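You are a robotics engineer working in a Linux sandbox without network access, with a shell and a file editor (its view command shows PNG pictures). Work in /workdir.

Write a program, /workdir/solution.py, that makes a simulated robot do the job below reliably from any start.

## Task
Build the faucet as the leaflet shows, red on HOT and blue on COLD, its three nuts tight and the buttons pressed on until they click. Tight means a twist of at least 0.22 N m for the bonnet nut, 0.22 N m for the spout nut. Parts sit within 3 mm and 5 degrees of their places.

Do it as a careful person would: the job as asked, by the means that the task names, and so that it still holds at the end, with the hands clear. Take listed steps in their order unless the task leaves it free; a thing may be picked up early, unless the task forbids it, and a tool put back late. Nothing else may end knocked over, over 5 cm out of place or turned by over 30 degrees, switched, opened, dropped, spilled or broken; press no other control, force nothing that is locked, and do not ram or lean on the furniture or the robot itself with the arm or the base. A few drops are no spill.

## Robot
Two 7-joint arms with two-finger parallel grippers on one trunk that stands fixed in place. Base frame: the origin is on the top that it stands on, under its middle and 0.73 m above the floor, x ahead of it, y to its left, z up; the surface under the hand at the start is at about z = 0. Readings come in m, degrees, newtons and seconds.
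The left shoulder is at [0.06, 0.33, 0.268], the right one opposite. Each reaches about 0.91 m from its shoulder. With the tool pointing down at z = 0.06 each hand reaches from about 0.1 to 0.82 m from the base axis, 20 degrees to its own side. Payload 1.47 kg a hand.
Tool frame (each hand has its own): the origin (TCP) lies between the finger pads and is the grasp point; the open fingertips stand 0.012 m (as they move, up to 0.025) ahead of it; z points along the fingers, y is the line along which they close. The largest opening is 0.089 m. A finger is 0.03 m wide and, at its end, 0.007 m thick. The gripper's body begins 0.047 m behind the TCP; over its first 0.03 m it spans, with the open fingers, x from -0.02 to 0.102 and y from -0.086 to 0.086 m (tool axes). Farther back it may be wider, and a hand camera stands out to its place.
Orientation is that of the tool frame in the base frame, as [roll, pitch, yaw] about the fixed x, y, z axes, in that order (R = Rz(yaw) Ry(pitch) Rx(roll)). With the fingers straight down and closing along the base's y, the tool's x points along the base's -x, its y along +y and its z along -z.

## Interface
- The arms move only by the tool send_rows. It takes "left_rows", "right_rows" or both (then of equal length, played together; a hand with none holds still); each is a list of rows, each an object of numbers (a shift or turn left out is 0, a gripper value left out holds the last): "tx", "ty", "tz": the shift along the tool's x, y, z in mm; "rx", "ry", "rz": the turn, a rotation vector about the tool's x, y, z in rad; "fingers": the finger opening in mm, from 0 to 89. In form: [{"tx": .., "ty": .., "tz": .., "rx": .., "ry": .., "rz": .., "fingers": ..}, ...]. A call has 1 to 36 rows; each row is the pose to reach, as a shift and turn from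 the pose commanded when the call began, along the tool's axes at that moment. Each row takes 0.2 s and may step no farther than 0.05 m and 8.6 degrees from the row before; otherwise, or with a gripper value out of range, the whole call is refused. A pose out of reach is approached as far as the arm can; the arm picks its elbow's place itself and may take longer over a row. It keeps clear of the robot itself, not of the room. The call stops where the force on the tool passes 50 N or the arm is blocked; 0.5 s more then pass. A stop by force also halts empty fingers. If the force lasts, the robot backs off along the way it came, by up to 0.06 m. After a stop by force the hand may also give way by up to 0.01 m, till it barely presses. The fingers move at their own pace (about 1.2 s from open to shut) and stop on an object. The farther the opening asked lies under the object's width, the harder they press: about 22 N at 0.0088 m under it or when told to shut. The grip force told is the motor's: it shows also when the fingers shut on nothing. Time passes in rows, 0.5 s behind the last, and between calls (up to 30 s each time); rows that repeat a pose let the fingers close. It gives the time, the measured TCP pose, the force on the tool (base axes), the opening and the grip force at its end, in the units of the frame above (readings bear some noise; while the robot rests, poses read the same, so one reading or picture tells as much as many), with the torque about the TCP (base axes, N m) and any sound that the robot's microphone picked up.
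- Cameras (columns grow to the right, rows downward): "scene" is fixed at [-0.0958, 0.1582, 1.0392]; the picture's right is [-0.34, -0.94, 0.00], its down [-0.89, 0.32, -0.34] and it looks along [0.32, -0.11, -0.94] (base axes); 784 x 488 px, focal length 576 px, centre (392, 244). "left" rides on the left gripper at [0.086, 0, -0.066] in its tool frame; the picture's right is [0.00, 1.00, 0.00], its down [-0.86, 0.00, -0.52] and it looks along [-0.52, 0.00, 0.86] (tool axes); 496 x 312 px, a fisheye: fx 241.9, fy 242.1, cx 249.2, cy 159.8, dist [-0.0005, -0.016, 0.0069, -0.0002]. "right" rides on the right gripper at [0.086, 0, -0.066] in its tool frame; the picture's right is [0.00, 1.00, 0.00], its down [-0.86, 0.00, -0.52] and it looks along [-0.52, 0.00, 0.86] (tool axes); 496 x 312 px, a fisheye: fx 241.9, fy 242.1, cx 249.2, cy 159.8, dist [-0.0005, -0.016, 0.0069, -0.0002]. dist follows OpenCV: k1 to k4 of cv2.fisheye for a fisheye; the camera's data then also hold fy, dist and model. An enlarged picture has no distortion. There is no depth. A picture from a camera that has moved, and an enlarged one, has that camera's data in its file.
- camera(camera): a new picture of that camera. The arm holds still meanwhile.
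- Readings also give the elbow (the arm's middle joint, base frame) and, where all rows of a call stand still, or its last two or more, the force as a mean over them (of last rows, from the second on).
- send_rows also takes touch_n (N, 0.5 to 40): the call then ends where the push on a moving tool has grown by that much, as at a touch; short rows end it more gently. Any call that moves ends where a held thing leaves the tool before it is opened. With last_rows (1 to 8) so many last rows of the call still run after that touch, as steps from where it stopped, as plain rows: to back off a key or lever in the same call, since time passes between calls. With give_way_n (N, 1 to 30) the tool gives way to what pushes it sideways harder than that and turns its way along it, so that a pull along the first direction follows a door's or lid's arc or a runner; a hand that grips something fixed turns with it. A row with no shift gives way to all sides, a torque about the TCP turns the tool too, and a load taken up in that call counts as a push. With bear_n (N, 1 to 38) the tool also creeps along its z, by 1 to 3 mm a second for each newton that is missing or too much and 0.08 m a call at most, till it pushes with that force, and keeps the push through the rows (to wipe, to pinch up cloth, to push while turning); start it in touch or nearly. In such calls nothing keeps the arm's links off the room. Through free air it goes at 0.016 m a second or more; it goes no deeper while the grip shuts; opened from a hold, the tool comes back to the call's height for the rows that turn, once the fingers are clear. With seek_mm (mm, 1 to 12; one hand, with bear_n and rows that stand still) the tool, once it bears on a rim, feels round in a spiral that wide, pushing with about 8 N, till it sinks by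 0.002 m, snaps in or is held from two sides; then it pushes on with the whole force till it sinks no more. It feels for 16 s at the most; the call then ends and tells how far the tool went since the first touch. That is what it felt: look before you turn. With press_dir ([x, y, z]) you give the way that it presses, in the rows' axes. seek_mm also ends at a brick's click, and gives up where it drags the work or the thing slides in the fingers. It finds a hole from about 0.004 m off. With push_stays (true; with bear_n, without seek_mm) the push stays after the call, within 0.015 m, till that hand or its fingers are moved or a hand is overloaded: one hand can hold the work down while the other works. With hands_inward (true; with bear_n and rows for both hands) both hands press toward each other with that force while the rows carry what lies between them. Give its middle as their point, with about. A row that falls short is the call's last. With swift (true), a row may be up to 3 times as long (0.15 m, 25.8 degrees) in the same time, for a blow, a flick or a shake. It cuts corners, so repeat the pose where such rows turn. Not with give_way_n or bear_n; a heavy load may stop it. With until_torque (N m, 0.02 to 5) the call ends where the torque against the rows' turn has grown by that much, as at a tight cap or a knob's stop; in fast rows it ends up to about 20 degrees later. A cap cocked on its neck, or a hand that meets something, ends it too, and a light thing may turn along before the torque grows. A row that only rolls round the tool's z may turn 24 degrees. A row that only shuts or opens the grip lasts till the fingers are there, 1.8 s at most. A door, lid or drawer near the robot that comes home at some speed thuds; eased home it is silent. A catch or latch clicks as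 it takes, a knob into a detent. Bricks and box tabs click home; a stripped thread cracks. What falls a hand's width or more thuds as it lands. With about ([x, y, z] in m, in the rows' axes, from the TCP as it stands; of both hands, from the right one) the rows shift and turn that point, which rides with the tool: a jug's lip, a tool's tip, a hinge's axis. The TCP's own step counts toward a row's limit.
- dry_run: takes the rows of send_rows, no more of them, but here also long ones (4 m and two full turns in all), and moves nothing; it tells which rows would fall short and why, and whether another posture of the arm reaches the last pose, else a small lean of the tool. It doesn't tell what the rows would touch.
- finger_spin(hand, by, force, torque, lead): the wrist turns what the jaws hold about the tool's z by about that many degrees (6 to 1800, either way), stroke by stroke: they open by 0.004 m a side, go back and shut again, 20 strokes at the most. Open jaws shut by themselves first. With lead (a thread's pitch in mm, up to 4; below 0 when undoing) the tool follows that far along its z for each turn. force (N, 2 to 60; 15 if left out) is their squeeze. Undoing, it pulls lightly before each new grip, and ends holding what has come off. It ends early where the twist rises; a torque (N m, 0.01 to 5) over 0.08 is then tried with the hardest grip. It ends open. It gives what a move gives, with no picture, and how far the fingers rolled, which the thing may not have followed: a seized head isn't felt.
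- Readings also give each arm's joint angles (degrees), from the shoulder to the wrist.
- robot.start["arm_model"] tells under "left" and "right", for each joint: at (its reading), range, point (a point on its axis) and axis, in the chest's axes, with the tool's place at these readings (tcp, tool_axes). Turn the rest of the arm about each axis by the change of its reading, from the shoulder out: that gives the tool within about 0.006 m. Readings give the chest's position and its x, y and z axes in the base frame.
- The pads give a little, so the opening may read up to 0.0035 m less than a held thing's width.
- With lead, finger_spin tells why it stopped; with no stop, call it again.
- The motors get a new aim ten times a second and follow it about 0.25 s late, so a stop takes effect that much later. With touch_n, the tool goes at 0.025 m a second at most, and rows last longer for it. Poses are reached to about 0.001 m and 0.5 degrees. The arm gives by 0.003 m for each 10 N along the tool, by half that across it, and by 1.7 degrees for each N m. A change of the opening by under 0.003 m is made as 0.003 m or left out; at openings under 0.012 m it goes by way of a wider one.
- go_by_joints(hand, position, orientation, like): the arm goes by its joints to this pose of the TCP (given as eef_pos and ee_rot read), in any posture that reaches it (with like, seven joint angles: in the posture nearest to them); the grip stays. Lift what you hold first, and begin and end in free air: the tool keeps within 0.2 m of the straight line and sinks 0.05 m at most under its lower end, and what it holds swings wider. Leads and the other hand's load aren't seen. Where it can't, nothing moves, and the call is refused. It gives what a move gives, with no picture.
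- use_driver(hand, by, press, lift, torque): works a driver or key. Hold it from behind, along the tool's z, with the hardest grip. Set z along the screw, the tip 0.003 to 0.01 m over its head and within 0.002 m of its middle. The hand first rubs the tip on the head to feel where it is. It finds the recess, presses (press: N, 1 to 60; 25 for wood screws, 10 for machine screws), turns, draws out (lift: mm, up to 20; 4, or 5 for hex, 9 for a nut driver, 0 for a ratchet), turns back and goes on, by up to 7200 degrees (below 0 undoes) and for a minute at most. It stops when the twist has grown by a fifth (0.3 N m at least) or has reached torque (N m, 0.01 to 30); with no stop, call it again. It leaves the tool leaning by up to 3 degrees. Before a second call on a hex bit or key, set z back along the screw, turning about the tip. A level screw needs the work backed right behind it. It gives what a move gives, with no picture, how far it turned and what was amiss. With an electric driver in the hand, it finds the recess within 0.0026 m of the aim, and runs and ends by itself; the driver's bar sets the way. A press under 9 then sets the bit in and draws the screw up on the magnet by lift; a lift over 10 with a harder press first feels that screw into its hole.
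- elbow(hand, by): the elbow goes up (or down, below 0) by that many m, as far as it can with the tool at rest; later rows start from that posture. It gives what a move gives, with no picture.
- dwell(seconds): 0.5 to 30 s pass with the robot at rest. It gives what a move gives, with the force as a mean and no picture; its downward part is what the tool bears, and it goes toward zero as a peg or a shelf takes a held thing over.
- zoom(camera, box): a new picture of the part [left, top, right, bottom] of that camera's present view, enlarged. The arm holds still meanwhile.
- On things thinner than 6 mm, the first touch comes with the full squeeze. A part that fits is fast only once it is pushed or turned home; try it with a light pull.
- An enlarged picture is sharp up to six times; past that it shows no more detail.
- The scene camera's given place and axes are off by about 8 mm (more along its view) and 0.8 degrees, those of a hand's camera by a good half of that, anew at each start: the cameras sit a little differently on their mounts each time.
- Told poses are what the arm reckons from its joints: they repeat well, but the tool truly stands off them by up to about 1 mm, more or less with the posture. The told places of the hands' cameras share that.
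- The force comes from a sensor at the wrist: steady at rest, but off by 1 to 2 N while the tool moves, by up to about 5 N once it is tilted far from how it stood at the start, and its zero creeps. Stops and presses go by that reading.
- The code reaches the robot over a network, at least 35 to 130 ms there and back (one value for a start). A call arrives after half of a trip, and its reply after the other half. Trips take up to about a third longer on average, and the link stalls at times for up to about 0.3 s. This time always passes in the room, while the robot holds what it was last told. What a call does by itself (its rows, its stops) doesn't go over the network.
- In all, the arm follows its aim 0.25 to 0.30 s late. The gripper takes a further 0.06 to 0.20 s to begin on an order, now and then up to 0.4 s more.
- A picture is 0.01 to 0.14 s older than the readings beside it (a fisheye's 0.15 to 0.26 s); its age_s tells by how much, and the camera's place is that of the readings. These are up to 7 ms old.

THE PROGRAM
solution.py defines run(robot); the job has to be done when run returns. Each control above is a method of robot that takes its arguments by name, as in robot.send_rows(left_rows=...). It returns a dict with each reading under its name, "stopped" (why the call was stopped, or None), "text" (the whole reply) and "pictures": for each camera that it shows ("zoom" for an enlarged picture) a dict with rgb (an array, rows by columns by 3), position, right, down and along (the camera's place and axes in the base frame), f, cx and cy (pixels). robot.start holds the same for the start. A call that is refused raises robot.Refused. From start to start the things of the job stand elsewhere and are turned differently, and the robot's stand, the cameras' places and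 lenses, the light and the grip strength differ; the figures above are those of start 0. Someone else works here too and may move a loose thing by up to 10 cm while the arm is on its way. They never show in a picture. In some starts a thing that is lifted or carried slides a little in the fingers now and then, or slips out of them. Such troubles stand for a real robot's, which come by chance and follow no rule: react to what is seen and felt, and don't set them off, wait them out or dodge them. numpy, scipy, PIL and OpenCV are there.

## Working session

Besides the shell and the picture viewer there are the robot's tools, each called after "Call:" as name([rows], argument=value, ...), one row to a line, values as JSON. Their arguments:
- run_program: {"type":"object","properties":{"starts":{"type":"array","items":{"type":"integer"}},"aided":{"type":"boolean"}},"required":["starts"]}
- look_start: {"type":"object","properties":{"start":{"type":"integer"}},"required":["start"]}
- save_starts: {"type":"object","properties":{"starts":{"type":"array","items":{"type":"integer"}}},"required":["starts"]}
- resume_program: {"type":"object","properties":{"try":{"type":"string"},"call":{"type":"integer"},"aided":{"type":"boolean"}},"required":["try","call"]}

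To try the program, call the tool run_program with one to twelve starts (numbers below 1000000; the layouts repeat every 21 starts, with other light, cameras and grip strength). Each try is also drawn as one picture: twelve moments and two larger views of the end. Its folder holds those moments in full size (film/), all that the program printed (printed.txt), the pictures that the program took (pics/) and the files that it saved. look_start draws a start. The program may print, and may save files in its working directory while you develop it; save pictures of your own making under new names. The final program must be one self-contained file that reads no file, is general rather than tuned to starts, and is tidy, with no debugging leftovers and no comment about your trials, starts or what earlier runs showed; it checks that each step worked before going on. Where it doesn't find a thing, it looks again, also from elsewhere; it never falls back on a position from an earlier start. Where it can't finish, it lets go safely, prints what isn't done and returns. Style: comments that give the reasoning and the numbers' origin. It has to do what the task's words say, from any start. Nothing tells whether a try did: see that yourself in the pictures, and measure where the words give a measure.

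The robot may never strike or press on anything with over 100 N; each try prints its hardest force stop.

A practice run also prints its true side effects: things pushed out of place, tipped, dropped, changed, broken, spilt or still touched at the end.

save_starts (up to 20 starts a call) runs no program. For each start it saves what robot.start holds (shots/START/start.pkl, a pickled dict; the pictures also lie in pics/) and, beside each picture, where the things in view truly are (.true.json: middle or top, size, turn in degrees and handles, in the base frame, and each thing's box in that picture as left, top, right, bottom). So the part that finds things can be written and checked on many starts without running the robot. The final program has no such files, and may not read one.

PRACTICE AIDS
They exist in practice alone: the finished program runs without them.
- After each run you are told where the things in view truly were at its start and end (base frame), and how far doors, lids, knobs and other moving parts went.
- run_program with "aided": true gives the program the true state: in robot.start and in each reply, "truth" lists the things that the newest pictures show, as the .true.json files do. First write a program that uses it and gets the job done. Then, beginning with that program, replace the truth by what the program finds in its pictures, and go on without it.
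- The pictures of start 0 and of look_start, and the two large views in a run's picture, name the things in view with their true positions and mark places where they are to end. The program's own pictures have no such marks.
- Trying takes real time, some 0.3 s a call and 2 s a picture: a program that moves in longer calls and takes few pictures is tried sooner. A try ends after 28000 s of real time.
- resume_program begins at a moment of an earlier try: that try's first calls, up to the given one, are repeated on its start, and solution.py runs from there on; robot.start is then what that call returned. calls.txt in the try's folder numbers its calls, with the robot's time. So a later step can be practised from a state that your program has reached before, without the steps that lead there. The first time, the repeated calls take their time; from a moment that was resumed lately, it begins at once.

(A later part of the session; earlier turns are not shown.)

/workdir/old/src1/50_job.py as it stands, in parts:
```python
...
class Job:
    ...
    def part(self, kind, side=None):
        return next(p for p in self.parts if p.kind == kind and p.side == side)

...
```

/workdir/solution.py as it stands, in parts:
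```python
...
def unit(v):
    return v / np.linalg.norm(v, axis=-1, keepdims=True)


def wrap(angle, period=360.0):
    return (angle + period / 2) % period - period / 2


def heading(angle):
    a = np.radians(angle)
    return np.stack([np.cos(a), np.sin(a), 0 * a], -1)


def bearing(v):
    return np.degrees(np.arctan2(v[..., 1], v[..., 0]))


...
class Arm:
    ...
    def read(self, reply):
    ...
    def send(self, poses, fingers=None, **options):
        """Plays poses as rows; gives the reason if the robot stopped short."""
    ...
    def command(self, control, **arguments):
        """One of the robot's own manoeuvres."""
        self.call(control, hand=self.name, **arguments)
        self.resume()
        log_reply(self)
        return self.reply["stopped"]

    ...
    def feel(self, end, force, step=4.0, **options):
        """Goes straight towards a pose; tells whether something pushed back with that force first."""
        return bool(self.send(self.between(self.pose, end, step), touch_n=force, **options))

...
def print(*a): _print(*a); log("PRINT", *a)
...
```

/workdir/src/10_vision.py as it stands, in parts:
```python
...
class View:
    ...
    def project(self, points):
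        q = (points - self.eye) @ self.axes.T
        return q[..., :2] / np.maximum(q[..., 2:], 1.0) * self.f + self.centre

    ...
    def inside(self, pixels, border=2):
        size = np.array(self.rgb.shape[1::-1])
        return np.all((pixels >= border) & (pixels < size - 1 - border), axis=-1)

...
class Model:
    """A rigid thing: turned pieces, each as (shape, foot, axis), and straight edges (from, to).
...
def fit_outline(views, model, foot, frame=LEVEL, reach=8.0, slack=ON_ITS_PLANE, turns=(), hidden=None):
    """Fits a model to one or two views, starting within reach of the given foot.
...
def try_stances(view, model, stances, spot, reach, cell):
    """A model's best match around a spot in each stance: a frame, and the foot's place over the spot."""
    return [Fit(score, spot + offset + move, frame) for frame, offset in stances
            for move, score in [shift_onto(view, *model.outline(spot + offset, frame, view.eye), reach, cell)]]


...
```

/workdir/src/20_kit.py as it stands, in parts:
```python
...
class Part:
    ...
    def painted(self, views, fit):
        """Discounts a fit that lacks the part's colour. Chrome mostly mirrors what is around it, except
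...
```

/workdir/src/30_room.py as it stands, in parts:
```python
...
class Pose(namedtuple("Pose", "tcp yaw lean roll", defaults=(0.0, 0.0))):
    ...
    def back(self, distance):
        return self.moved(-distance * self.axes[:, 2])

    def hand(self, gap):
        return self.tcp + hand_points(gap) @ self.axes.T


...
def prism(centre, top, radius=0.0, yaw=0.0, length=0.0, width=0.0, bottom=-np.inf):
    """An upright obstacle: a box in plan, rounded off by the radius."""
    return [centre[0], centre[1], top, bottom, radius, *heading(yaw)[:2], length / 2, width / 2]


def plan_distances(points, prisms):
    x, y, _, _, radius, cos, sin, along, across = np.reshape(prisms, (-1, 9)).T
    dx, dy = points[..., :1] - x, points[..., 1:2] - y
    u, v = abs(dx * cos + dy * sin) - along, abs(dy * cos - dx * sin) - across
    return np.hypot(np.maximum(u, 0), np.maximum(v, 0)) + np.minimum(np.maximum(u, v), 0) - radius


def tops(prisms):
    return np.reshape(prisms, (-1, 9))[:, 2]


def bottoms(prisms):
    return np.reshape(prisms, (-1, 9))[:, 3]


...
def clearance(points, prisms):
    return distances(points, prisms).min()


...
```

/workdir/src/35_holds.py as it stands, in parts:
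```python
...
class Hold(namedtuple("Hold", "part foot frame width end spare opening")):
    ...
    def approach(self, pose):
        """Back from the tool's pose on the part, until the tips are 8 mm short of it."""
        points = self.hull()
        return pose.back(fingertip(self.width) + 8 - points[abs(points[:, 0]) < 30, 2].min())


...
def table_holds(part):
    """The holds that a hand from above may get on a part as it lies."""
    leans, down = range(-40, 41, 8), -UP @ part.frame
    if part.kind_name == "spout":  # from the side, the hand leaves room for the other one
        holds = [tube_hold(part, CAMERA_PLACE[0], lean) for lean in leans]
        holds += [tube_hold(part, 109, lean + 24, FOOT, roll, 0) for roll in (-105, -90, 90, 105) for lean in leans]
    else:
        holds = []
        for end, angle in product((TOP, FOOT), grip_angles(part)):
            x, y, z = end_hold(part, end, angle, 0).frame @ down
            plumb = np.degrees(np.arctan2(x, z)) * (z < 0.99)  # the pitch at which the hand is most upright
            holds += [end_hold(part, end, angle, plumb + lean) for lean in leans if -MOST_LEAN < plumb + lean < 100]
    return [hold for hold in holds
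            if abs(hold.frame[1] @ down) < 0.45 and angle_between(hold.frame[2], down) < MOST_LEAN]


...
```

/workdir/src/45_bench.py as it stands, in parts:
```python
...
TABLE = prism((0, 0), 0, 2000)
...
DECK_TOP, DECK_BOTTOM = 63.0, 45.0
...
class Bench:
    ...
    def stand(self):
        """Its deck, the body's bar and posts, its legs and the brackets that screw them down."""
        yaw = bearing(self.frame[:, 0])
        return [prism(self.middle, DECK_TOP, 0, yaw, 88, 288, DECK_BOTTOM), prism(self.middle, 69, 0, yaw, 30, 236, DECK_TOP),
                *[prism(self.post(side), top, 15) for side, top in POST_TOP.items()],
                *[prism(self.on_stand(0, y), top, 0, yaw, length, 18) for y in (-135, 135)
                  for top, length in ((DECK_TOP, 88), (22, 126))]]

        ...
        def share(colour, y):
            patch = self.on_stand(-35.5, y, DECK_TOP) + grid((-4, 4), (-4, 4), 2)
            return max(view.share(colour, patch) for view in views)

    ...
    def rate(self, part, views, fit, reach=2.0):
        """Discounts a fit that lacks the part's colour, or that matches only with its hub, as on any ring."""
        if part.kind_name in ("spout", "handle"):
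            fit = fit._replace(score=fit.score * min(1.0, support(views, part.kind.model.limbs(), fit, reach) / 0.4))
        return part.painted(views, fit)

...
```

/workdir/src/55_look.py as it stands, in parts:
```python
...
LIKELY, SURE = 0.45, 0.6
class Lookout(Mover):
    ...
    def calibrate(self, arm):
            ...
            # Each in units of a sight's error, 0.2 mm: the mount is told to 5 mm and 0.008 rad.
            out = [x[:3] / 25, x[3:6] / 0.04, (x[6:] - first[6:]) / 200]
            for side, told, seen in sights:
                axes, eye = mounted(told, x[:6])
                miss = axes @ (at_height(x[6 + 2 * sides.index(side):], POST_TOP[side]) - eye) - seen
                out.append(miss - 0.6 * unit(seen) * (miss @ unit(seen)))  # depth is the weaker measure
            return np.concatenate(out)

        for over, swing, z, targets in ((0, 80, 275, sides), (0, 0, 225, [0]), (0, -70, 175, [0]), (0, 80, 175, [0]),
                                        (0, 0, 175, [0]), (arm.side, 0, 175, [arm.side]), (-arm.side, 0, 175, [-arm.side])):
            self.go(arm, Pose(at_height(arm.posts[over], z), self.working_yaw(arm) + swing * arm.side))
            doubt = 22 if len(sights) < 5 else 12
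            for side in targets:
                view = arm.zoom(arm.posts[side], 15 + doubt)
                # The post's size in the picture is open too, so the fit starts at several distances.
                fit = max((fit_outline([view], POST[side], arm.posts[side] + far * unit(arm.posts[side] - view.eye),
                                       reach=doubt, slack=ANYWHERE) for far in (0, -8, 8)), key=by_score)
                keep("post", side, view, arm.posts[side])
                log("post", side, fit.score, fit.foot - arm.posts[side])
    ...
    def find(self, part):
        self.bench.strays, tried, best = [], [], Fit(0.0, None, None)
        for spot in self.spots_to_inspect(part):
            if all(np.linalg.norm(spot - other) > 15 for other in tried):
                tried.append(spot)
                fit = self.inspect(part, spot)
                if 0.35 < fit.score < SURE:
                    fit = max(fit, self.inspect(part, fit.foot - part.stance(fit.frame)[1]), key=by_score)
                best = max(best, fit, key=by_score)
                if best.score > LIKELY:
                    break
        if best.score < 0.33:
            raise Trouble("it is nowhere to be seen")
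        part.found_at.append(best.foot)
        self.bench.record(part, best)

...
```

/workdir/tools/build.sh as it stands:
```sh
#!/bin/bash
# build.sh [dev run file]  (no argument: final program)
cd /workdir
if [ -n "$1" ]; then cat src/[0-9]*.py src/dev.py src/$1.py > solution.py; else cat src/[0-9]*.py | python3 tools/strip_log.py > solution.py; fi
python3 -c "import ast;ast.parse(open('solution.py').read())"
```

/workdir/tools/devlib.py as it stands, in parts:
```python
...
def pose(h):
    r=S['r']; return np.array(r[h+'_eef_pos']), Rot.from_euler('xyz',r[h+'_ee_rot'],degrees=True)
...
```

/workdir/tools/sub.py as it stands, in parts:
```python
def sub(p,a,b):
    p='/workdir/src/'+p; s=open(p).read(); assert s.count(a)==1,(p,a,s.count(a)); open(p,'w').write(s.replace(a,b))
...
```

```bash
cd /workdir && cut -c1-230 runs/054_start132/log.txt | head -90
```

```text
[525 1067s] ===== spout cpu 1.20
[534 1103s] inspect spout [382.2 -29.3  77. ] 0.26 -> 0.28 [388.7 -65.6  79.2] tilt 96.08 (([281. -18.  55.] -19.00 26.00 104))
[537 1123s] elbow right -51.59 [-16.2 -16.4 -36.3 104.8  -9.6  88.5 -81.3]
[541 1127s] leads spout right (470 110) ()
[542 1129s] elbow right 69.96 [ 18.8 -25.   15.7 133.   -3.3  57.1  35.4]
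[545 1135s] elbow right -84.65 [-10.1 -18.2 -40.9 105.1 -12.   88.7 -79.2]
[549 1139s] leads spout left (470 110) ((0.00 [482.2 310.    0. ]) (0.00 [474.1 458.    0. ]))
[550 1166s] elbow left -118.73 [  8.6 -26.9  24.5 132.9   1.9  57.3  31.3]
[553 1172s] elbow left 55.85 [-53.3 -12.   -5.7 104.7  -1.2  87.5 -88.9]
[557 1177s] leads spout right (200 105) ((0.33 [279.6 -16.9   0. ]) (0.22 [289.1  -9.8   0. ]) (0.00 [156.2 240.7   0. ]) (0.00 [220.4 168.9   0. ]))
[558 1209s] elbow right 277.50 [ 86.4 -52.2   1.7 146.8 -16.   84.7  88.8]
[567 1227s] inspect spout [279.6 -16.9   0. ] 0.43 -> 0.32 [277.7 -19.8  59.9] tilt 107.49 (([281. -18.  55.] -19.00 26.00 104))
[571 1245s] leads spout right (335 230) ((0.28 [292.8   8.3   0. ]) (0.00 [265.5  65.3   0. ]) (0.25 [309.    3.4   0. ]) (0.00 [335.9 -52.7  70. ]))
[572 1276s] elbow right -162.26 [ 57.3 -67.2 -12.  153.4 -24.7  82.8  52.7]
[578 1280s] not at [292.8   8.3   0. ]
[581 1319s] elbow right -179.07 [-25.8 -13.9 -28.9 104.5  -6.9  88.  -83.9]
[585 1324s] leads spout left (200 105) ((0.00 [346.7 353.1   0. ]) (0.00 [143.1 284.7   0. ]) (0.00 [354.5 329.1   0. ]) (0.00 [239.4 211.9   0. ]) (0.00 [207.3 424.7   0. ]) (0.31 [284.5 -15.1   0. ]) (0.17 [302.9 -26.7   0. ]) (
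[586 1356s] elbow left -285.26 [ 68.9 -54.   12.5 147.6  -6.7  81.9  77.4]
[590 1358s] leads spout left (335 230) ((0.00 [498.2 453.4   0. ]) (0.00 [175.4 322.8   0. ]) (0.00 [261.5 436.9   0. ]) (0.19 [288.4 -19.5   0. ]) (0.00 [249.6 191.1   0. ]) (0.01 [375.7  12.7  70. ]) (0.00 [239.3 172.7   0. ]))
[591 1390s] elbow left 114.16 [ 53.5 -66.7 -10.5 153.7 -22.4  81.4  49.5]
[594 1396s] elbow left 222.01 [-24.3 -14.8 -30.1 105.   -7.6  87.8 -83.4]
[598 1399s] leads spout right (470 330) ()
[599 1400s] elbow right 60.68 [-17.6 -41.9  13.8 144.5  12.4  59.6 -10.5]
[603 1404s] leads spout right (40 130) ((0.01 [148.8 -10.3   0. ]) (0.00 [130.5 115.1   0. ]) (0.00 [ 38.4 184.8   0. ]))
[604 1437s] elbow right 275.74 [107.7 -47.3  13.7 141.7  -5.   92.1 116.5]
[607 1445s] elbow right -181.52 [ -0.7 -20.9 -47.7 104.6 -15.4  89.8 -76.2]
[611 1449s] leads spout left (470 330) ((0.00 [496.9 453.2   0. ]))
[612 1463s] elbow left -49.10 [-14.5 -41.   11.2 143.9  10.1  59.6  -8.3]
[616 1467s] leads spout left (40 130) ((0.00 [197.8 252.    0. ]) (0.00 [203.6 233.8   0. ]) (0.04 [258. -40.   0.]))
[617 1500s] elbow left -280.32 [121.5 -45.7   4.7 141.6 -10.6  93.6 124.5]
[623 1506s] not at [360.  -50.8  77. ]
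[629 1540s] not at [359.9   7.2  77. ]
[630 1571s] elbow left 68.30 [ 65.5 -35.8  -7.9 143.6 -24.3  63.3  68. ]
[633 1579s] elbow left 216.84 [ -1.9 -20.  -46.9 104.4 -14.3  89.4 -77.1]
[639 1585s] not at [ 360.  -108.8   77. ]
[640 1616s] elbow right 152.59 [ 51.5 -28.4   7.1 138.9 -15.9  59.3  65. ]
[643 1624s] elbow right -187.47 [ -7.3 -18.1 -43.1 104.6 -12.4  89.1 -78.9]
[649 1631s] not at [359.8  65.2  77. ]
[650 1662s] elbow left -91.14 [ 36.  -47.4   9.6 151.3  -7.3  61.1  46.2]
[653 1669s] elbow left 171.74 [-22.1 -15.1 -31.9 104.6  -7.9  88.1 -82.9]
[659 1675s] not at [ 360.1 -166.8   77. ]
[660 1675s] dry right hand would fall short: row 24, 25, 26, 27 (row 24: the arm would meet the robot's body; short by 0.0 m and 19.0 degrees; another posture of the arm reaches the last pose) [ 14.7 -11.3  17.6 117.8   5.9  77.5 
[666 1708s] not at [334.9 -20.8   0. ]
[672 1743s] not at [335.  -80.8   0. ]
[678 1776s] not at [309.    3.4   0. ]
[684 1810s] not at [334.8  39.2   0. ]
[690 1844s] not at [ 335.1 -140.8    0. ]
[691 1876s] elbow right 76.41 [ 26.  -18.8  29.5 140.1 -13.   55.2  91.8]
[692 1876s] dry right hand would fall short: row 27, 28, 29, 30, 31, 32, 33 (row 27: the arm would meet the robot's body; short by 0.0 m and 49.0 degrees; another posture of the arm reaches the last pose) [ 26.  -18.8  29.5 140.1 
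[693 1876s] dry right hand would fall short: row 27, 28, 29, 30, 31, 32, 33, 34, 35, 36 (row 27: the arm would meet the robot's body; short by 0.001 m and 57.0 degrees; another posture of the arm reaches the last pose) [ 26.  -18.
[699 1880s] not at [302.9 -26.7   0. ]
[700 1880s] dry right hand would fall short: row 25, 26, 27, 28, 29, 30, 31 (row 25: the arm would meet the robot's body; short by 0.001 m and 46.0 degrees; another posture of the arm reaches the last pose) [ 30.5   0.5  16.6 119.
[709 1929s] inspect spout [258. -40.   0.] 0.38 -> 0.44 [281.1 -16.9  53.2] tilt 100.47 (([281. -18.  55.] -19.00 26.00 104))
[712 1944s] inspect spout [258. -40.   0.] 0.34 -> 0.44 [281.4 -16.9  52.3] tilt 100.29 (([281. -18.  55.] -19.00 26.00 104))
[718 1971s] not at [281.1 -16.9 -11.3]
[719 1971s] dry right hand would fall short: row 25, 26, 27, 28, 29, 30, 31, 32, 33 (row 25: joint 1, 2, 7 at its end (1 is at the shoulder); short by 0.001 m and 42.0 degrees; another posture of the arm reaches the last pose) [  
[725 1990s] not at [148.8 -10.3   0. ]
[726 2005s] elbow right 81.54 [ 21.3 -15.1  52.1 128.6  16.7  65.5  34.5]
[732 2012s] not at [375.7  12.7  70. ]
[733 2043s] elbow right -43.97 [14.6 18.4 41.  89.1 -8.1 79.8 56.1]
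[741 2054s] not at [498.2 453.4   0. ]
[747 2073s] not at [474.1 458.    0. ]
[753 2094s] not at [156.2 240.7   0. ]
[759 2113s] not at [482.2 310.    0. ]
[765 2133s] not at [143.1 284.7   0. ]
[766 2133s] plan spout left ([263.4 -31.8 159. ] 21.60 7.46 3.27) end None pitch 94.48 12
[769 2153s] look spout 0.40 [351.5  15.8 102.3] off [-2.5  1.6  0.2] yaw 175.02 172.35
[772 2160s] gripped spout 17.70 27.40 [-1.2 -0.3  0.7]
[777 2171s] set down spout [405.8 299.1  26.7] [ 0.2 -0.3 -2.2] [-0.9 -1.2 -1.3]
[780 2174s] dry left hand would fall short: row 27, 28, 29, 30, 31, 32 (row 27: the arm would meet the robot's body; short by 0.0 m and 18.0 degrees; another posture of the arm reaches the last pose) [ -8.1   2.1  19.3 142.7  15. 
[789 2194s] inspect spout [350.2 224.6   0. ] 0.38 -> 0.55 [350.9 226.3  13.3] tilt 98.67 (([352. 226.  15.] -13.00 98.00 96))
[798 2234s] inspect spout [350.9 226.3  -9.3] 0.44 -> 0.52 [351.7 226.5  12.1] tilt 98.46 (([352. 226.  15.] -13.00 98.00 96))
[799 2234s] plan spout left ([334.4 193.5 116.3] -131.05 -4.22 -4.62) end 1 pitch 89.84 6
[802 2250s] look spout 0.40 [404.9 293.5  28. ] off [-3.7 -5.5  0. ] yaw -153.80 -154.80
[803 2250s] plan spout left ([332.5 186.7 116.3] -130.05 -4.22 -4.62) end 1 pitch 89.84 7
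[806 2252s] look spout 0.49 [403.8 292.9  27.8] off [-1.  -0.6 -0.2] yaw -153.78 -153.80
[809 2259s] gripped spout 17.70 27.70 [-0.7 -0.6  0.5]
[814 2266s] meet spout ([345.4  17.7 288.7] -153.20 64.52 26.27) ([366.2  -0.3 253.6] -26.80 -64.52 26.27) 0
[817 2274s] elbow right -62.91 [-14.6  22.   21.3  96.6  47.5 106.3  30.1]
[821 2278s] met spout 0.61 off [ 6.7  4.8 -0.6] 0.49 TRUE shift [-6.3  0.2  5.6] tilt 48
[824 2285s] felt 0.33 8 [-0.7  0.8 -0.7] [-1.8 -1.5 -0.3]
[825 2287s] gripped spout 17.70 28.20 [-0.8  0.8 -0.4]
[826 2288s] passed [-0.8  0.8 -0.4] [-1.9 -1.3  2.2]
[834 2305s] in hand spout 0.76 shift [-0.  -0.9  0.6] gap 17.10 TRUE shift [-0.8  0.6  0.1] tilt 1
[836 2314s] lowered spout [ 0.7  1.7 85.9] force [-2.2  1.4  2.7] (2.69 -24.00 -0.38) TRUE shift [-0.7  1.1 -0.4] tilt 1
[837 2314s] on post spout 0.55 [ 0.2  0.6 -0.6] best (0.55 [360.9 -49.3  84.4]) yaw -177.93 (([278. -53. 128.] 85.00 -87.00 1))
[843 2333s] pressed spout 1.65 [-1.3  2.1  3.2]
[843 2333s] ===== hot shroud cpu 1221.83
[844 2333s] plan hot shroud right ([ 340.1 -247.2  136.9] -60.00 0.00 0.00) end 0 pitch 0.00 28
[847 2337s] look hot shroud 0.84 [ 341.1 -247.     0.2] off [1.  0.2 0.2] yaw 0.00 0.00
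```

```bash
cd /workdir && cp -r src old/src10 && tools/build.sh && wc -l solution.py && awk 'length>120 {print FILENAME": "FNR": "length}' solution.py | wc -l; for f in src/[0-9]*.py; do awk -v f=$f 'length>120 && $1 !~ /^(log|keep)/ {print f":"FNR": "$0}' $f; done; python3 -m pyflakes solution.py 2>&1 | head
```

```text
2263 solution.py
28
src/10_vision.py:164:                                for radius, z in np.linspace(a, b, int(np.hypot(*(b - a)) / 50) * 3 + 3)[1:-1] if radius])
src/10_vision.py:386:         best = max((Fit(rate(Fit(0, foot, frame)), foot, frame) for frame in frames for foot in [point - frame @ pivot]),
src/20_kit.py:22: PLATE_HOLE, PLATE_END_HOLE = (Shape([(r + 1.2, 10.2), (r, 11.4), (r, 13.2), (r + 0.8, 14), (26, 14), (25, 10.2)], range(4))
src/20_kit.py:33:               *[(Shape([(0, 180), (r, 180), (r, 28), (0, 28)]), (0, 0, SPOUT_ROOT), SPOUT_TUBE) for r in (1.5, 4, 6.5, 9)])
src/20_kit.py:44: RING = Model.turned([(15.3, 0), (14.3, 1), (14.3, 7), (15.3, 8), (19.35, 8), (20, 7.3), (20, 0.7), (19.35, 0)], range(8))
src/30_room.py:57:                        for width, inner, outer, near, far in ((15, 0, 7, 0, 10), (15, 0, 13, 11, 40), (14, 0, 20, 42, 47),
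src/30_room.py:102:     return np.maximum(plan_distances(points, prisms), np.maximum(z - tops(prisms), bottoms(prisms) - z)).min(-1, initial=1000)
src/35_holds.py:112:             grips += [(bearing(level) + side, part.centre + widths[TOP] / 4 * part.frame[2], part.height) for side in (0, 180)]
src/45_bench.py:43:         return [prism(self.middle, DECK_TOP, 0, yaw, 88, 288, DECK_BOTTOM), prism(self.middle, 69, 0, yaw, 30, 236, DECK_TOP),
src/45_bench.py:91:         self.leaflet = [prism(foot + frame @ (low * LEAFLET_RISE + [110, 0, 0]), high, 1, bearing(frame[:, 0]), 220, LEAFLET_WIDTH)
src/45_bench.py:107:             showing = [view for view in views if view.inside(view.project(whole.outline(*best[1:], view.eye)[0])).mean() > 0.2]
src/45_bench.py:118:         self.hot_side = 1 if share("red", 120.5) + share("blue", -82) >= share("blue", 120.5) + share("red", -82) else -1
src/45_bench.py:243:         sunk = -clearance(outline, [TABLE] + self.stand()[:1]) - 8 * (part.kind_name == "spout")  # its bend is rounded off
src/50_move.py:37:         arm.command("go_by_joints", position=(pose.tcp / 1000).tolist(), like=(like + [0, -25, 0, 100, 0, 95, 0]).tolist(),
src/55_look.py:31:             sights += [(arm, view) for arm in self.arms[::-1] for x in (270, 400) for view in self.overview(arm, (x, 30))]
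src/55_look.py:68:                                         (0, 0, 175, [0]), (arm.side, 0, 175, [arm.side]), (-arm.side, 0, 175, [-arm.side])):
src/55_look.py:80:             result = least_squares(errors, first, x_scale=[1, 1, 1, 0.005, 0.005, 0.005] + [1] * 6, loss="soft_l1", f_scale=0.4)
src/55_look.py:98:             eyes = [target + far * unit(toward + side * heading(yaw + 90)) for side in (-0.25, 0.25)]  # 28 degrees apart
src/55_look.py:105:                 cost = (0.3 * slant + 0.1 * far + 10 * hidden + sum(20 for old in part.seen_from if flat(old - place) < 40)
src/55_look.py:196:         rough = max((part.painted([view], fit) for fit in try_stances(view, model, stances, part.foot, 12, 0.5)), key=by_score)
src/55_look.py:197:         fit = self.bench.rate(part, [view], fit_outline([view], model, rough.foot, rough.frame, 2, turns=turns, hidden=hidden))
src/60_handle.py:51:                 cost += (abs(wrap(hold.pitch, 90)) * (0.5 + 8 / part.height) + 0.5 * abs(hold.width - part.kind.widths[hold.end])
src/60_handle.py:67:             holds = [hold for hold in holds if abs(wrap(hold.pitch, 180)) < 10 and not roofed(part.outline(), self.bench.stand())]
src/60_handle.py:105:                 hands = [p.hand(0) for p in (poses[0], pose.moved(6 * UP), pose.moved(-5 * UP), poses[2].moved(-5 * UP))]
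src/60_handle.py:109:                 ways += [(cost + 3 * max(0, 10 - room) + 0.2 * max(0, strain + 30) + 0.3 * askew + abs(lean) / 2, arm, poses, move)
src/60_handle.py:119:             arm.send([arm.pose] * 4 + arm.between(arm.pose, arm.pose.moved(move), 4), bear_n=4, press_dir=(-UP @ arm.axes).tolist())
src/60_handle.py:169:             if (arm.feel(hold.approach(pose).back(10), 15, 15) or arm.feel(pose, 8)) and np.linalg.norm(arm.tcp - pose.tcp) > 2.5:
src/60_handle.py:238:                                         for arm, p in ((giver, give), (taker, pose))) + 5 * max(0, 3 - room), give, take, pose))
python3.13: No module named pyflakes
```

```bash
cd /workdir && cat src/30_room.py; cat tools/strip_log.py tools/sub.py
```

```text
# ---------------------------------------------------------------- the hand and the room around it

DOWNWARD = np.diag([1.0, -1.0, -1.0])


class Pose(namedtuple("Pose", "tcp yaw lean roll", defaults=(0.0, 0.0))):
    """A tool pose, counted from straight down: yaw is the bearing of the camera's side, lean
    raises that side and roll tips the line of the jaws."""

    @classmethod
    def of(cls, tcp, axes):
        _, _, z, w = Rotation.from_matrix(DOWNWARD @ axes).as_quat()
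        yaw = wrap(-2 * np.degrees(np.arctan2(z, w)))
        roll, lean, _ = Rotation.from_matrix(DOWNWARD @ yawed(-yaw) @ axes).as_rotvec(degrees=True)
        return cls(tcp, yaw, lean, roll)

    @property
    def axes(self):
        return yawed(self.yaw) @ DOWNWARD @ turn(np.radians([self.roll, self.lean, 0]))

    def moved(self, shift):
        return self._replace(tcp=self.tcp + shift)

    def at_height(self, z):
        return self._replace(tcp=at_height(self.tcp, z))

    def back(self, distance):
        return self.moved(-distance * self.axes[:, 2])

    def hand(self, gap):
        return self.tcp + hand_points(gap) @ self.axes.T


CAMERA_PLACE = np.array([86.0, 0.0, -66.0])
CAMERA_AXES = np.array([[0, 1, 0], [-0.8567, 0, -0.5158], [-0.5158, 0, 0.8567]])


def fingertip(gap):
    """How far the tips stand ahead of the TCP: they swing on 55 mm links, from 12 mm when open."""
    return np.sqrt(55.0 ** 2 - (gap / 2 - 8.9) ** 2) - 30.0


def box_points(xs, ys, zs, spacing):
    """Points on the twelve edges of a box."""
    ticks = [np.linspace(a, b, int(abs(b - a) / spacing) + 2) for a, b in (xs, ys, zs)]
    grid = np.stack(np.meshgrid(*ticks), -1).reshape(-1, 3)
    ends = sum(np.isclose(grid[:, k], t[0]) * 1 + np.isclose(grid[:, k], t[-1]) for k, t in enumerate(ticks))
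    return grid[ends >= 2]


def hand_boxes(gap):
    """The gripper as boxes (ranges of x, y and z in tool axes), measured in side views of it."""
    tip, half = fingertip(gap), gap / 2
    finger = np.array([[(-width, width), (half + inner, min(half + outer, 87)), (tip - far, tip - near)]
                       for width, inner, outer, near, far in ((15, 0, 7, 0, 10), (15, 0, 13, 11, 40), (14, 0, 20, 42, 47),
                                                              (14, 0, 28, 52, 58), (8, 33, 52, 59, 85))])
    palm, drive, camera = [(-27, 27), (-50, 50), (-100, -45)], [(-57, -35), (-20, 20), (-125, -80)], \
        [(72, 107), (-18, 18), (-105, -60)]
    return np.vstack([finger, finger * [[1], [-1], [1]], [palm, drive, camera]])


@lru_cache(maxsize=200)
def hand_points(gap):
    """The outline of the gripper and of the wrist behind it, in tool axes."""
    wrist = [radius * heading(np.arange(0, 360, 20.0)) - depth * UP
             for radius, depth in ((42, 150), (52, 170), (48, 220), (48, 290))]
    return np.vstack([box_points(*box, 9 if box[2].max() > -45 else 18) for box in hand_boxes(gap)] + wrist)


def hand_distances(points, gap):
    """How far points in tool axes lie from the gripper; below zero they are inside it."""
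    boxes = hand_boxes(gap)
    beyond = abs(points[..., None, :] - boxes.mean(2)) - np.ptp(boxes, axis=2) / 2
    return (np.linalg.norm(np.maximum(beyond, 0), axis=-1) + np.minimum(beyond.max(-1), 0)).min(-1)


def prism(centre, top, radius=0.0, yaw=0.0, length=0.0, width=0.0, bottom=-np.inf):
    """An upright obstacle: a box in plan, rounded off by the radius."""
    return [centre[0], centre[1], top, bottom, radius, *heading(yaw)[:2], length / 2, width / 2]


def plan_distances(points, prisms):
    x, y, _, _, radius, cos, sin, along, across = np.reshape(prisms, (-1, 9)).T
    dx, dy = points[..., :1] - x, points[..., 1:2] - y
    u, v = abs(dx * cos + dy * sin) - along, abs(dy * cos - dx * sin) - across
    return np.hypot(np.maximum(u, 0), np.maximum(v, 0)) + np.minimum(np.maximum(u, v), 0) - radius


def tops(prisms):
    return np.reshape(prisms, (-1, 9))[:, 2]


def bottoms(prisms):
    return np.reshape(prisms, (-1, 9))[:, 3]


def distances(points, prisms):
    """Each point's distance from the nearest prism; below zero it is inside one."""
    z = points[..., 2:]
    return np.maximum(plan_distances(points, prisms), np.maximum(z - tops(prisms), bottoms(prisms) - z)).min(-1, initial=1000)


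def clearance(points, prisms):
    return distances(points, prisms).min()


def roofed(points, prisms):
    """Whether anything is in the way above the points."""
    return np.any((plan_distances(points, prisms) < 2) & (points[..., 2:] < bottoms(prisms)))


def nearby(point, prisms, reach):
    return list(compress(prisms, plan_distances(point, prisms) < reach))


def rise_needed(points, prisms, margin):
    """How far the points must go up to pass over the prisms."""
    over = plan_distances(points, prisms) < margin
    return np.where(over, tops(prisms) + margin - points[..., 2:], -np.inf).max()
import sys,re
out=[l for l in sys.stdin.read().split('\n') if not re.match(r'\s*(log|log_reply|keep|keep_scene|keep_all|dev_\w+)\(',l)]
sys.stdout.write('\n'.join(out))
def sub(p,a,b):
    p='/workdir/src/'+p; s=open(p).read(); assert s.count(a)==1,(p,a,s.count(a)); open(p,'w').write(s.replace(a,b))
def cut(p,start,end,b):
    "replace from start up to (not including) end"
    p='/workdir/src/'+p; s=open(p).read(); assert s.count(start)==1,(p,start,s.count(start)); i=s.index(start); j=s.index(end,i+1) if end else len(s)
    open(p,'w').write(s[:i]+b+s[j:])
```

```bash
cd /workdir && cp solution.py /tmp/before.py && python3 - <<'E'
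exec(open('tools/sub.py').read())
def br(f, line_start, at, indent):
    """break the (unique) line that contains line_start just before `at`"""
    p='/workdir/src/'+f; L=open(p).read().split('\n')
    k=[i for i,l in enumerate(L) if line_start in l]; assert len(k)==1,(f,line_start,k)
    l=L[k[0]]; j=l.index(at); L[k[0]]=l[:j].rstrip()+'\n'+' '*indent+l[j:]
    open(p,'w').write('\n'.join(L))
br('10_vision.py','/ 50) * 3 + 3)[1:-1] if radius])','if radius])',31)
sub('10_vision.py','''frame) for frame in frames for foot in [point - frame @ pivot]),
                   key=by_score)''','''frame)
                    for frame in frames for foot in [point - frame @ pivot]), key=by_score)''')
sub('20_kit.py','''(25, 10.2)], range(4))
                              for r''','''(25, 10.2)],
                                    range(4)) for r''')
br('20_kit.py','SPOUT_TUBE) for r in (1.5','for r in (1.5',16)
br('20_kit.py','RING = Model.turned','range(8))',20)
sub('30_room.py','''in ((15, 0, 7, 0, 10), (15, 0, 13, 11, 40), (14, 0, 20, 42, 47),
                                                              (14, 0, 28, 52, 58), (8, 33, 52, 59, 85))])''','''in (
                           (15, 0, 7, 0, 10), (15, 0, 13, 11, 40), (14, 0, 20, 42, 47), (14, 0, 28, 52, 58),
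                           (8, 33, 52, 59, 85))])''')
br('35_holds.py','part.height) for side in (0, 180)]','for side in (0, 180)]',22)
br('45_bench.py','return [prism(self.middle, DECK_TOP, 0, yaw, 88, 288','prism(self.middle, 69',16)
br('45_bench.py','self.leaflet = [prism(foot + frame','bearing(frame',30)
br('45_bench.py','showing = [view for view in views if view.inside(view.project(whole','if view.inside',23)
sub('45_bench.py','''        sunk = -clearance(outline, [TABLE] + self.stand()[:1]) - 8 * (part.kind_name == "spout")  # its bend is rounded off
''','''        # The spout's hull stands 8 mm off its rounded bend.
        sunk = -clearance(outline, [TABLE] + self.stand()[:1]) - 8 * (part.kind_name == "spout")
''')
br('50_move.py','arm.command("go_by_joints"','like=(like',20)
br('55_look.py','sights += [(arm, view) for arm in self.arms[::-1]','for view in self.overview',23)
sub('55_look.py','''(0, 80, 175, [0]),
                                        (0, 0, 175, [0]), (arm.side, 0, 175, [arm.side]), (-arm.side, 0, 175, [-arm.side])):''','''(0, 80, 175, [0]),
                                        (0, 0, 175, [0]), (arm.side, 0, 175, [arm.side]),
                                        (-arm.side, 0, 175, [-arm.side])):''')
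br('55_look.py','result = least_squares','loss=',35)
sub('55_look.py','''            eyes = [target + far * unit(toward + side * heading(yaw + 90)) for side in (-0.25, 0.25)]  # 28 degrees apart
''','''            # The two lines of sight are 28 degrees apart.
            eyes = [target + far * unit(toward + side * heading(yaw + 90)) for side in (-0.25, 0.25)]
''')
br('55_look.py','cost = (0.3 * slant','+ sum(20',24)
br('55_look.py','rough = max((part.painted([view], fit) for fit in try_stances(view, model, stances, part.foot','key=by_score',20)
br('60_handle.py','cost += (abs(wrap(hold.pitch, 90))','+ 0.5 * abs(hold.width',25)
br('60_handle.py','holds = [hold for hold in holds if abs(wrap(hold.pitch, 180))','if abs(wrap',21)
br('60_handle.py','hands = [p.hand(0) for p in','poses[2].moved',45)
br('60_handle.py','ways += [(cost + 3 * max(0, 10 - room)','arm, poses, move)',26)
br('60_handle.py','arm.send([arm.pose] * 4','bear_n=4',21)
sub('60_handle.py','''+ 5 * max(0, 3 - room), give, take, pose))''','''+ 5 * max(0, 3 - room),
                                    give, take, pose))''')
E
tools/build.sh && python3 -c "
import ast;print(ast.dump(ast.parse(open('/tmp/before.py').read()))==ast.dump(ast.parse(open('solution.py').read())))" && python3 - <<'E'
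exec(open('/workdir/tools/sub.py').read())
sub('30_room.py','''    return np.maximum(plan_distances(points, prisms), np.maximum(z - tops(prisms), bottoms(prisms) - z)).min(-1, initial=1000)''','''    vertical = np.maximum(z - tops(prisms), bottoms(prisms) - z)
    return np.maximum(plan_distances(points, prisms), vertical).min(-1, initial=1000)''')
sub('45_bench.py','''        self.hot_side = 1 if share("red", 120.5) + share("blue", -82) >= share("blue", 120.5) + share("red", -82) else -1''','''        hot_left, hot_right = share("red", 120.5) + share("blue", -82), share("blue", 120.5) + share("red", -82)
        self.hot_side = 1 if hot_left >= hot_right else -1''')
sub('55_look.py','''        fit = self.bench.rate(part, [view], fit_outline([view], model, rough.foot, rough.frame, 2, turns=turns, hidden=hidden))
''','''        fit = fit_outline([view], model, rough.foot, rough.frame, 2, turns=turns, hidden=hidden)
        fit = self.bench.rate(part, [view], fit)
''')
sub('60_handle.py','''            if (arm.feel(hold.approach(pose).back(10), 15, 15) or arm.feel(pose, 8)) and np.linalg.norm(arm.tcp - pose.tcp) > 2.5:
''','''            touched = arm.feel(hold.approach(pose).back(10), 15, 15) or arm.feel(pose, 8)
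            if touched and np.linalg.norm(arm.tcp - pose.tcp) > 2.5:
''')
sub('55_look.py','''                if 0.35 < fit.score < SURE:
''','''                if 0.3 < fit.score < SURE:
                    part.frame = fit.frame
''')
E
tools/build.sh; awk 'length>120' solution.py | wc -l; wc -l solution.py; grep -n -i "trial\|truth\|debug\|start [0-9]\|earlier run\|log(" solution.py; python3 - <<'E'
import ast,re
s=open('/workdir/solution.py').read(); t=ast.parse(s)
names=[n.name for n in ast.walk(t) if isinstance(n,(ast.FunctionDef,ast.ClassDef))]+[x.id for n in t.body if isinstance(n,ast.Assign) for tg in n.targets for x in ast.walk(tg) if isinstance(x,ast.Name)]+[a.asname or a.name for n in t.body if isinstance(n,(ast.Import,ast.ImportFrom)) for a in n.names]
print([n for n in set(names) if len(re.findall(r'\b'+n+r'\b',s))<2])
for f in ast.walk(t):
    if isinstance(f,ast.FunctionDef):
        st={x.id for x in ast.walk(f) if isinstance(x,ast.Name) and isinstance(x.ctx,ast.Store)}; ld={x.id for x in ast.walk(f) if isinstance(x,ast.Name) and isinstance(x.ctx,ast.Load)}
        u=st-ld-{'_'}
        if u: print(f.name,u)
E
```

```text
True
0
2290 solution.py
159:        new, old = (cv2.GaussianBlur(np.log(np.float32(rgb) + 20), (0, 0), 1.0) for rgb in (self.rgb, old))
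184:    image = cv2.GaussianBlur(np.log(np.float32(rgb) + 20), (0, 0), blur)
[]
table_holds {'y'}
```

```bash
cd /workdir && sed -i 's/            x, y, z = end_hold(part, end, angle, 0).frame @ down/            x, _, z = end_hold(part, end, angle, 0).frame @ down/' src/35_holds.py && tools/build.sh dev_run && cat src/dev_run.py
```

```text
def run(robot): guarded(lambda: _run(Counting(robot)))
```

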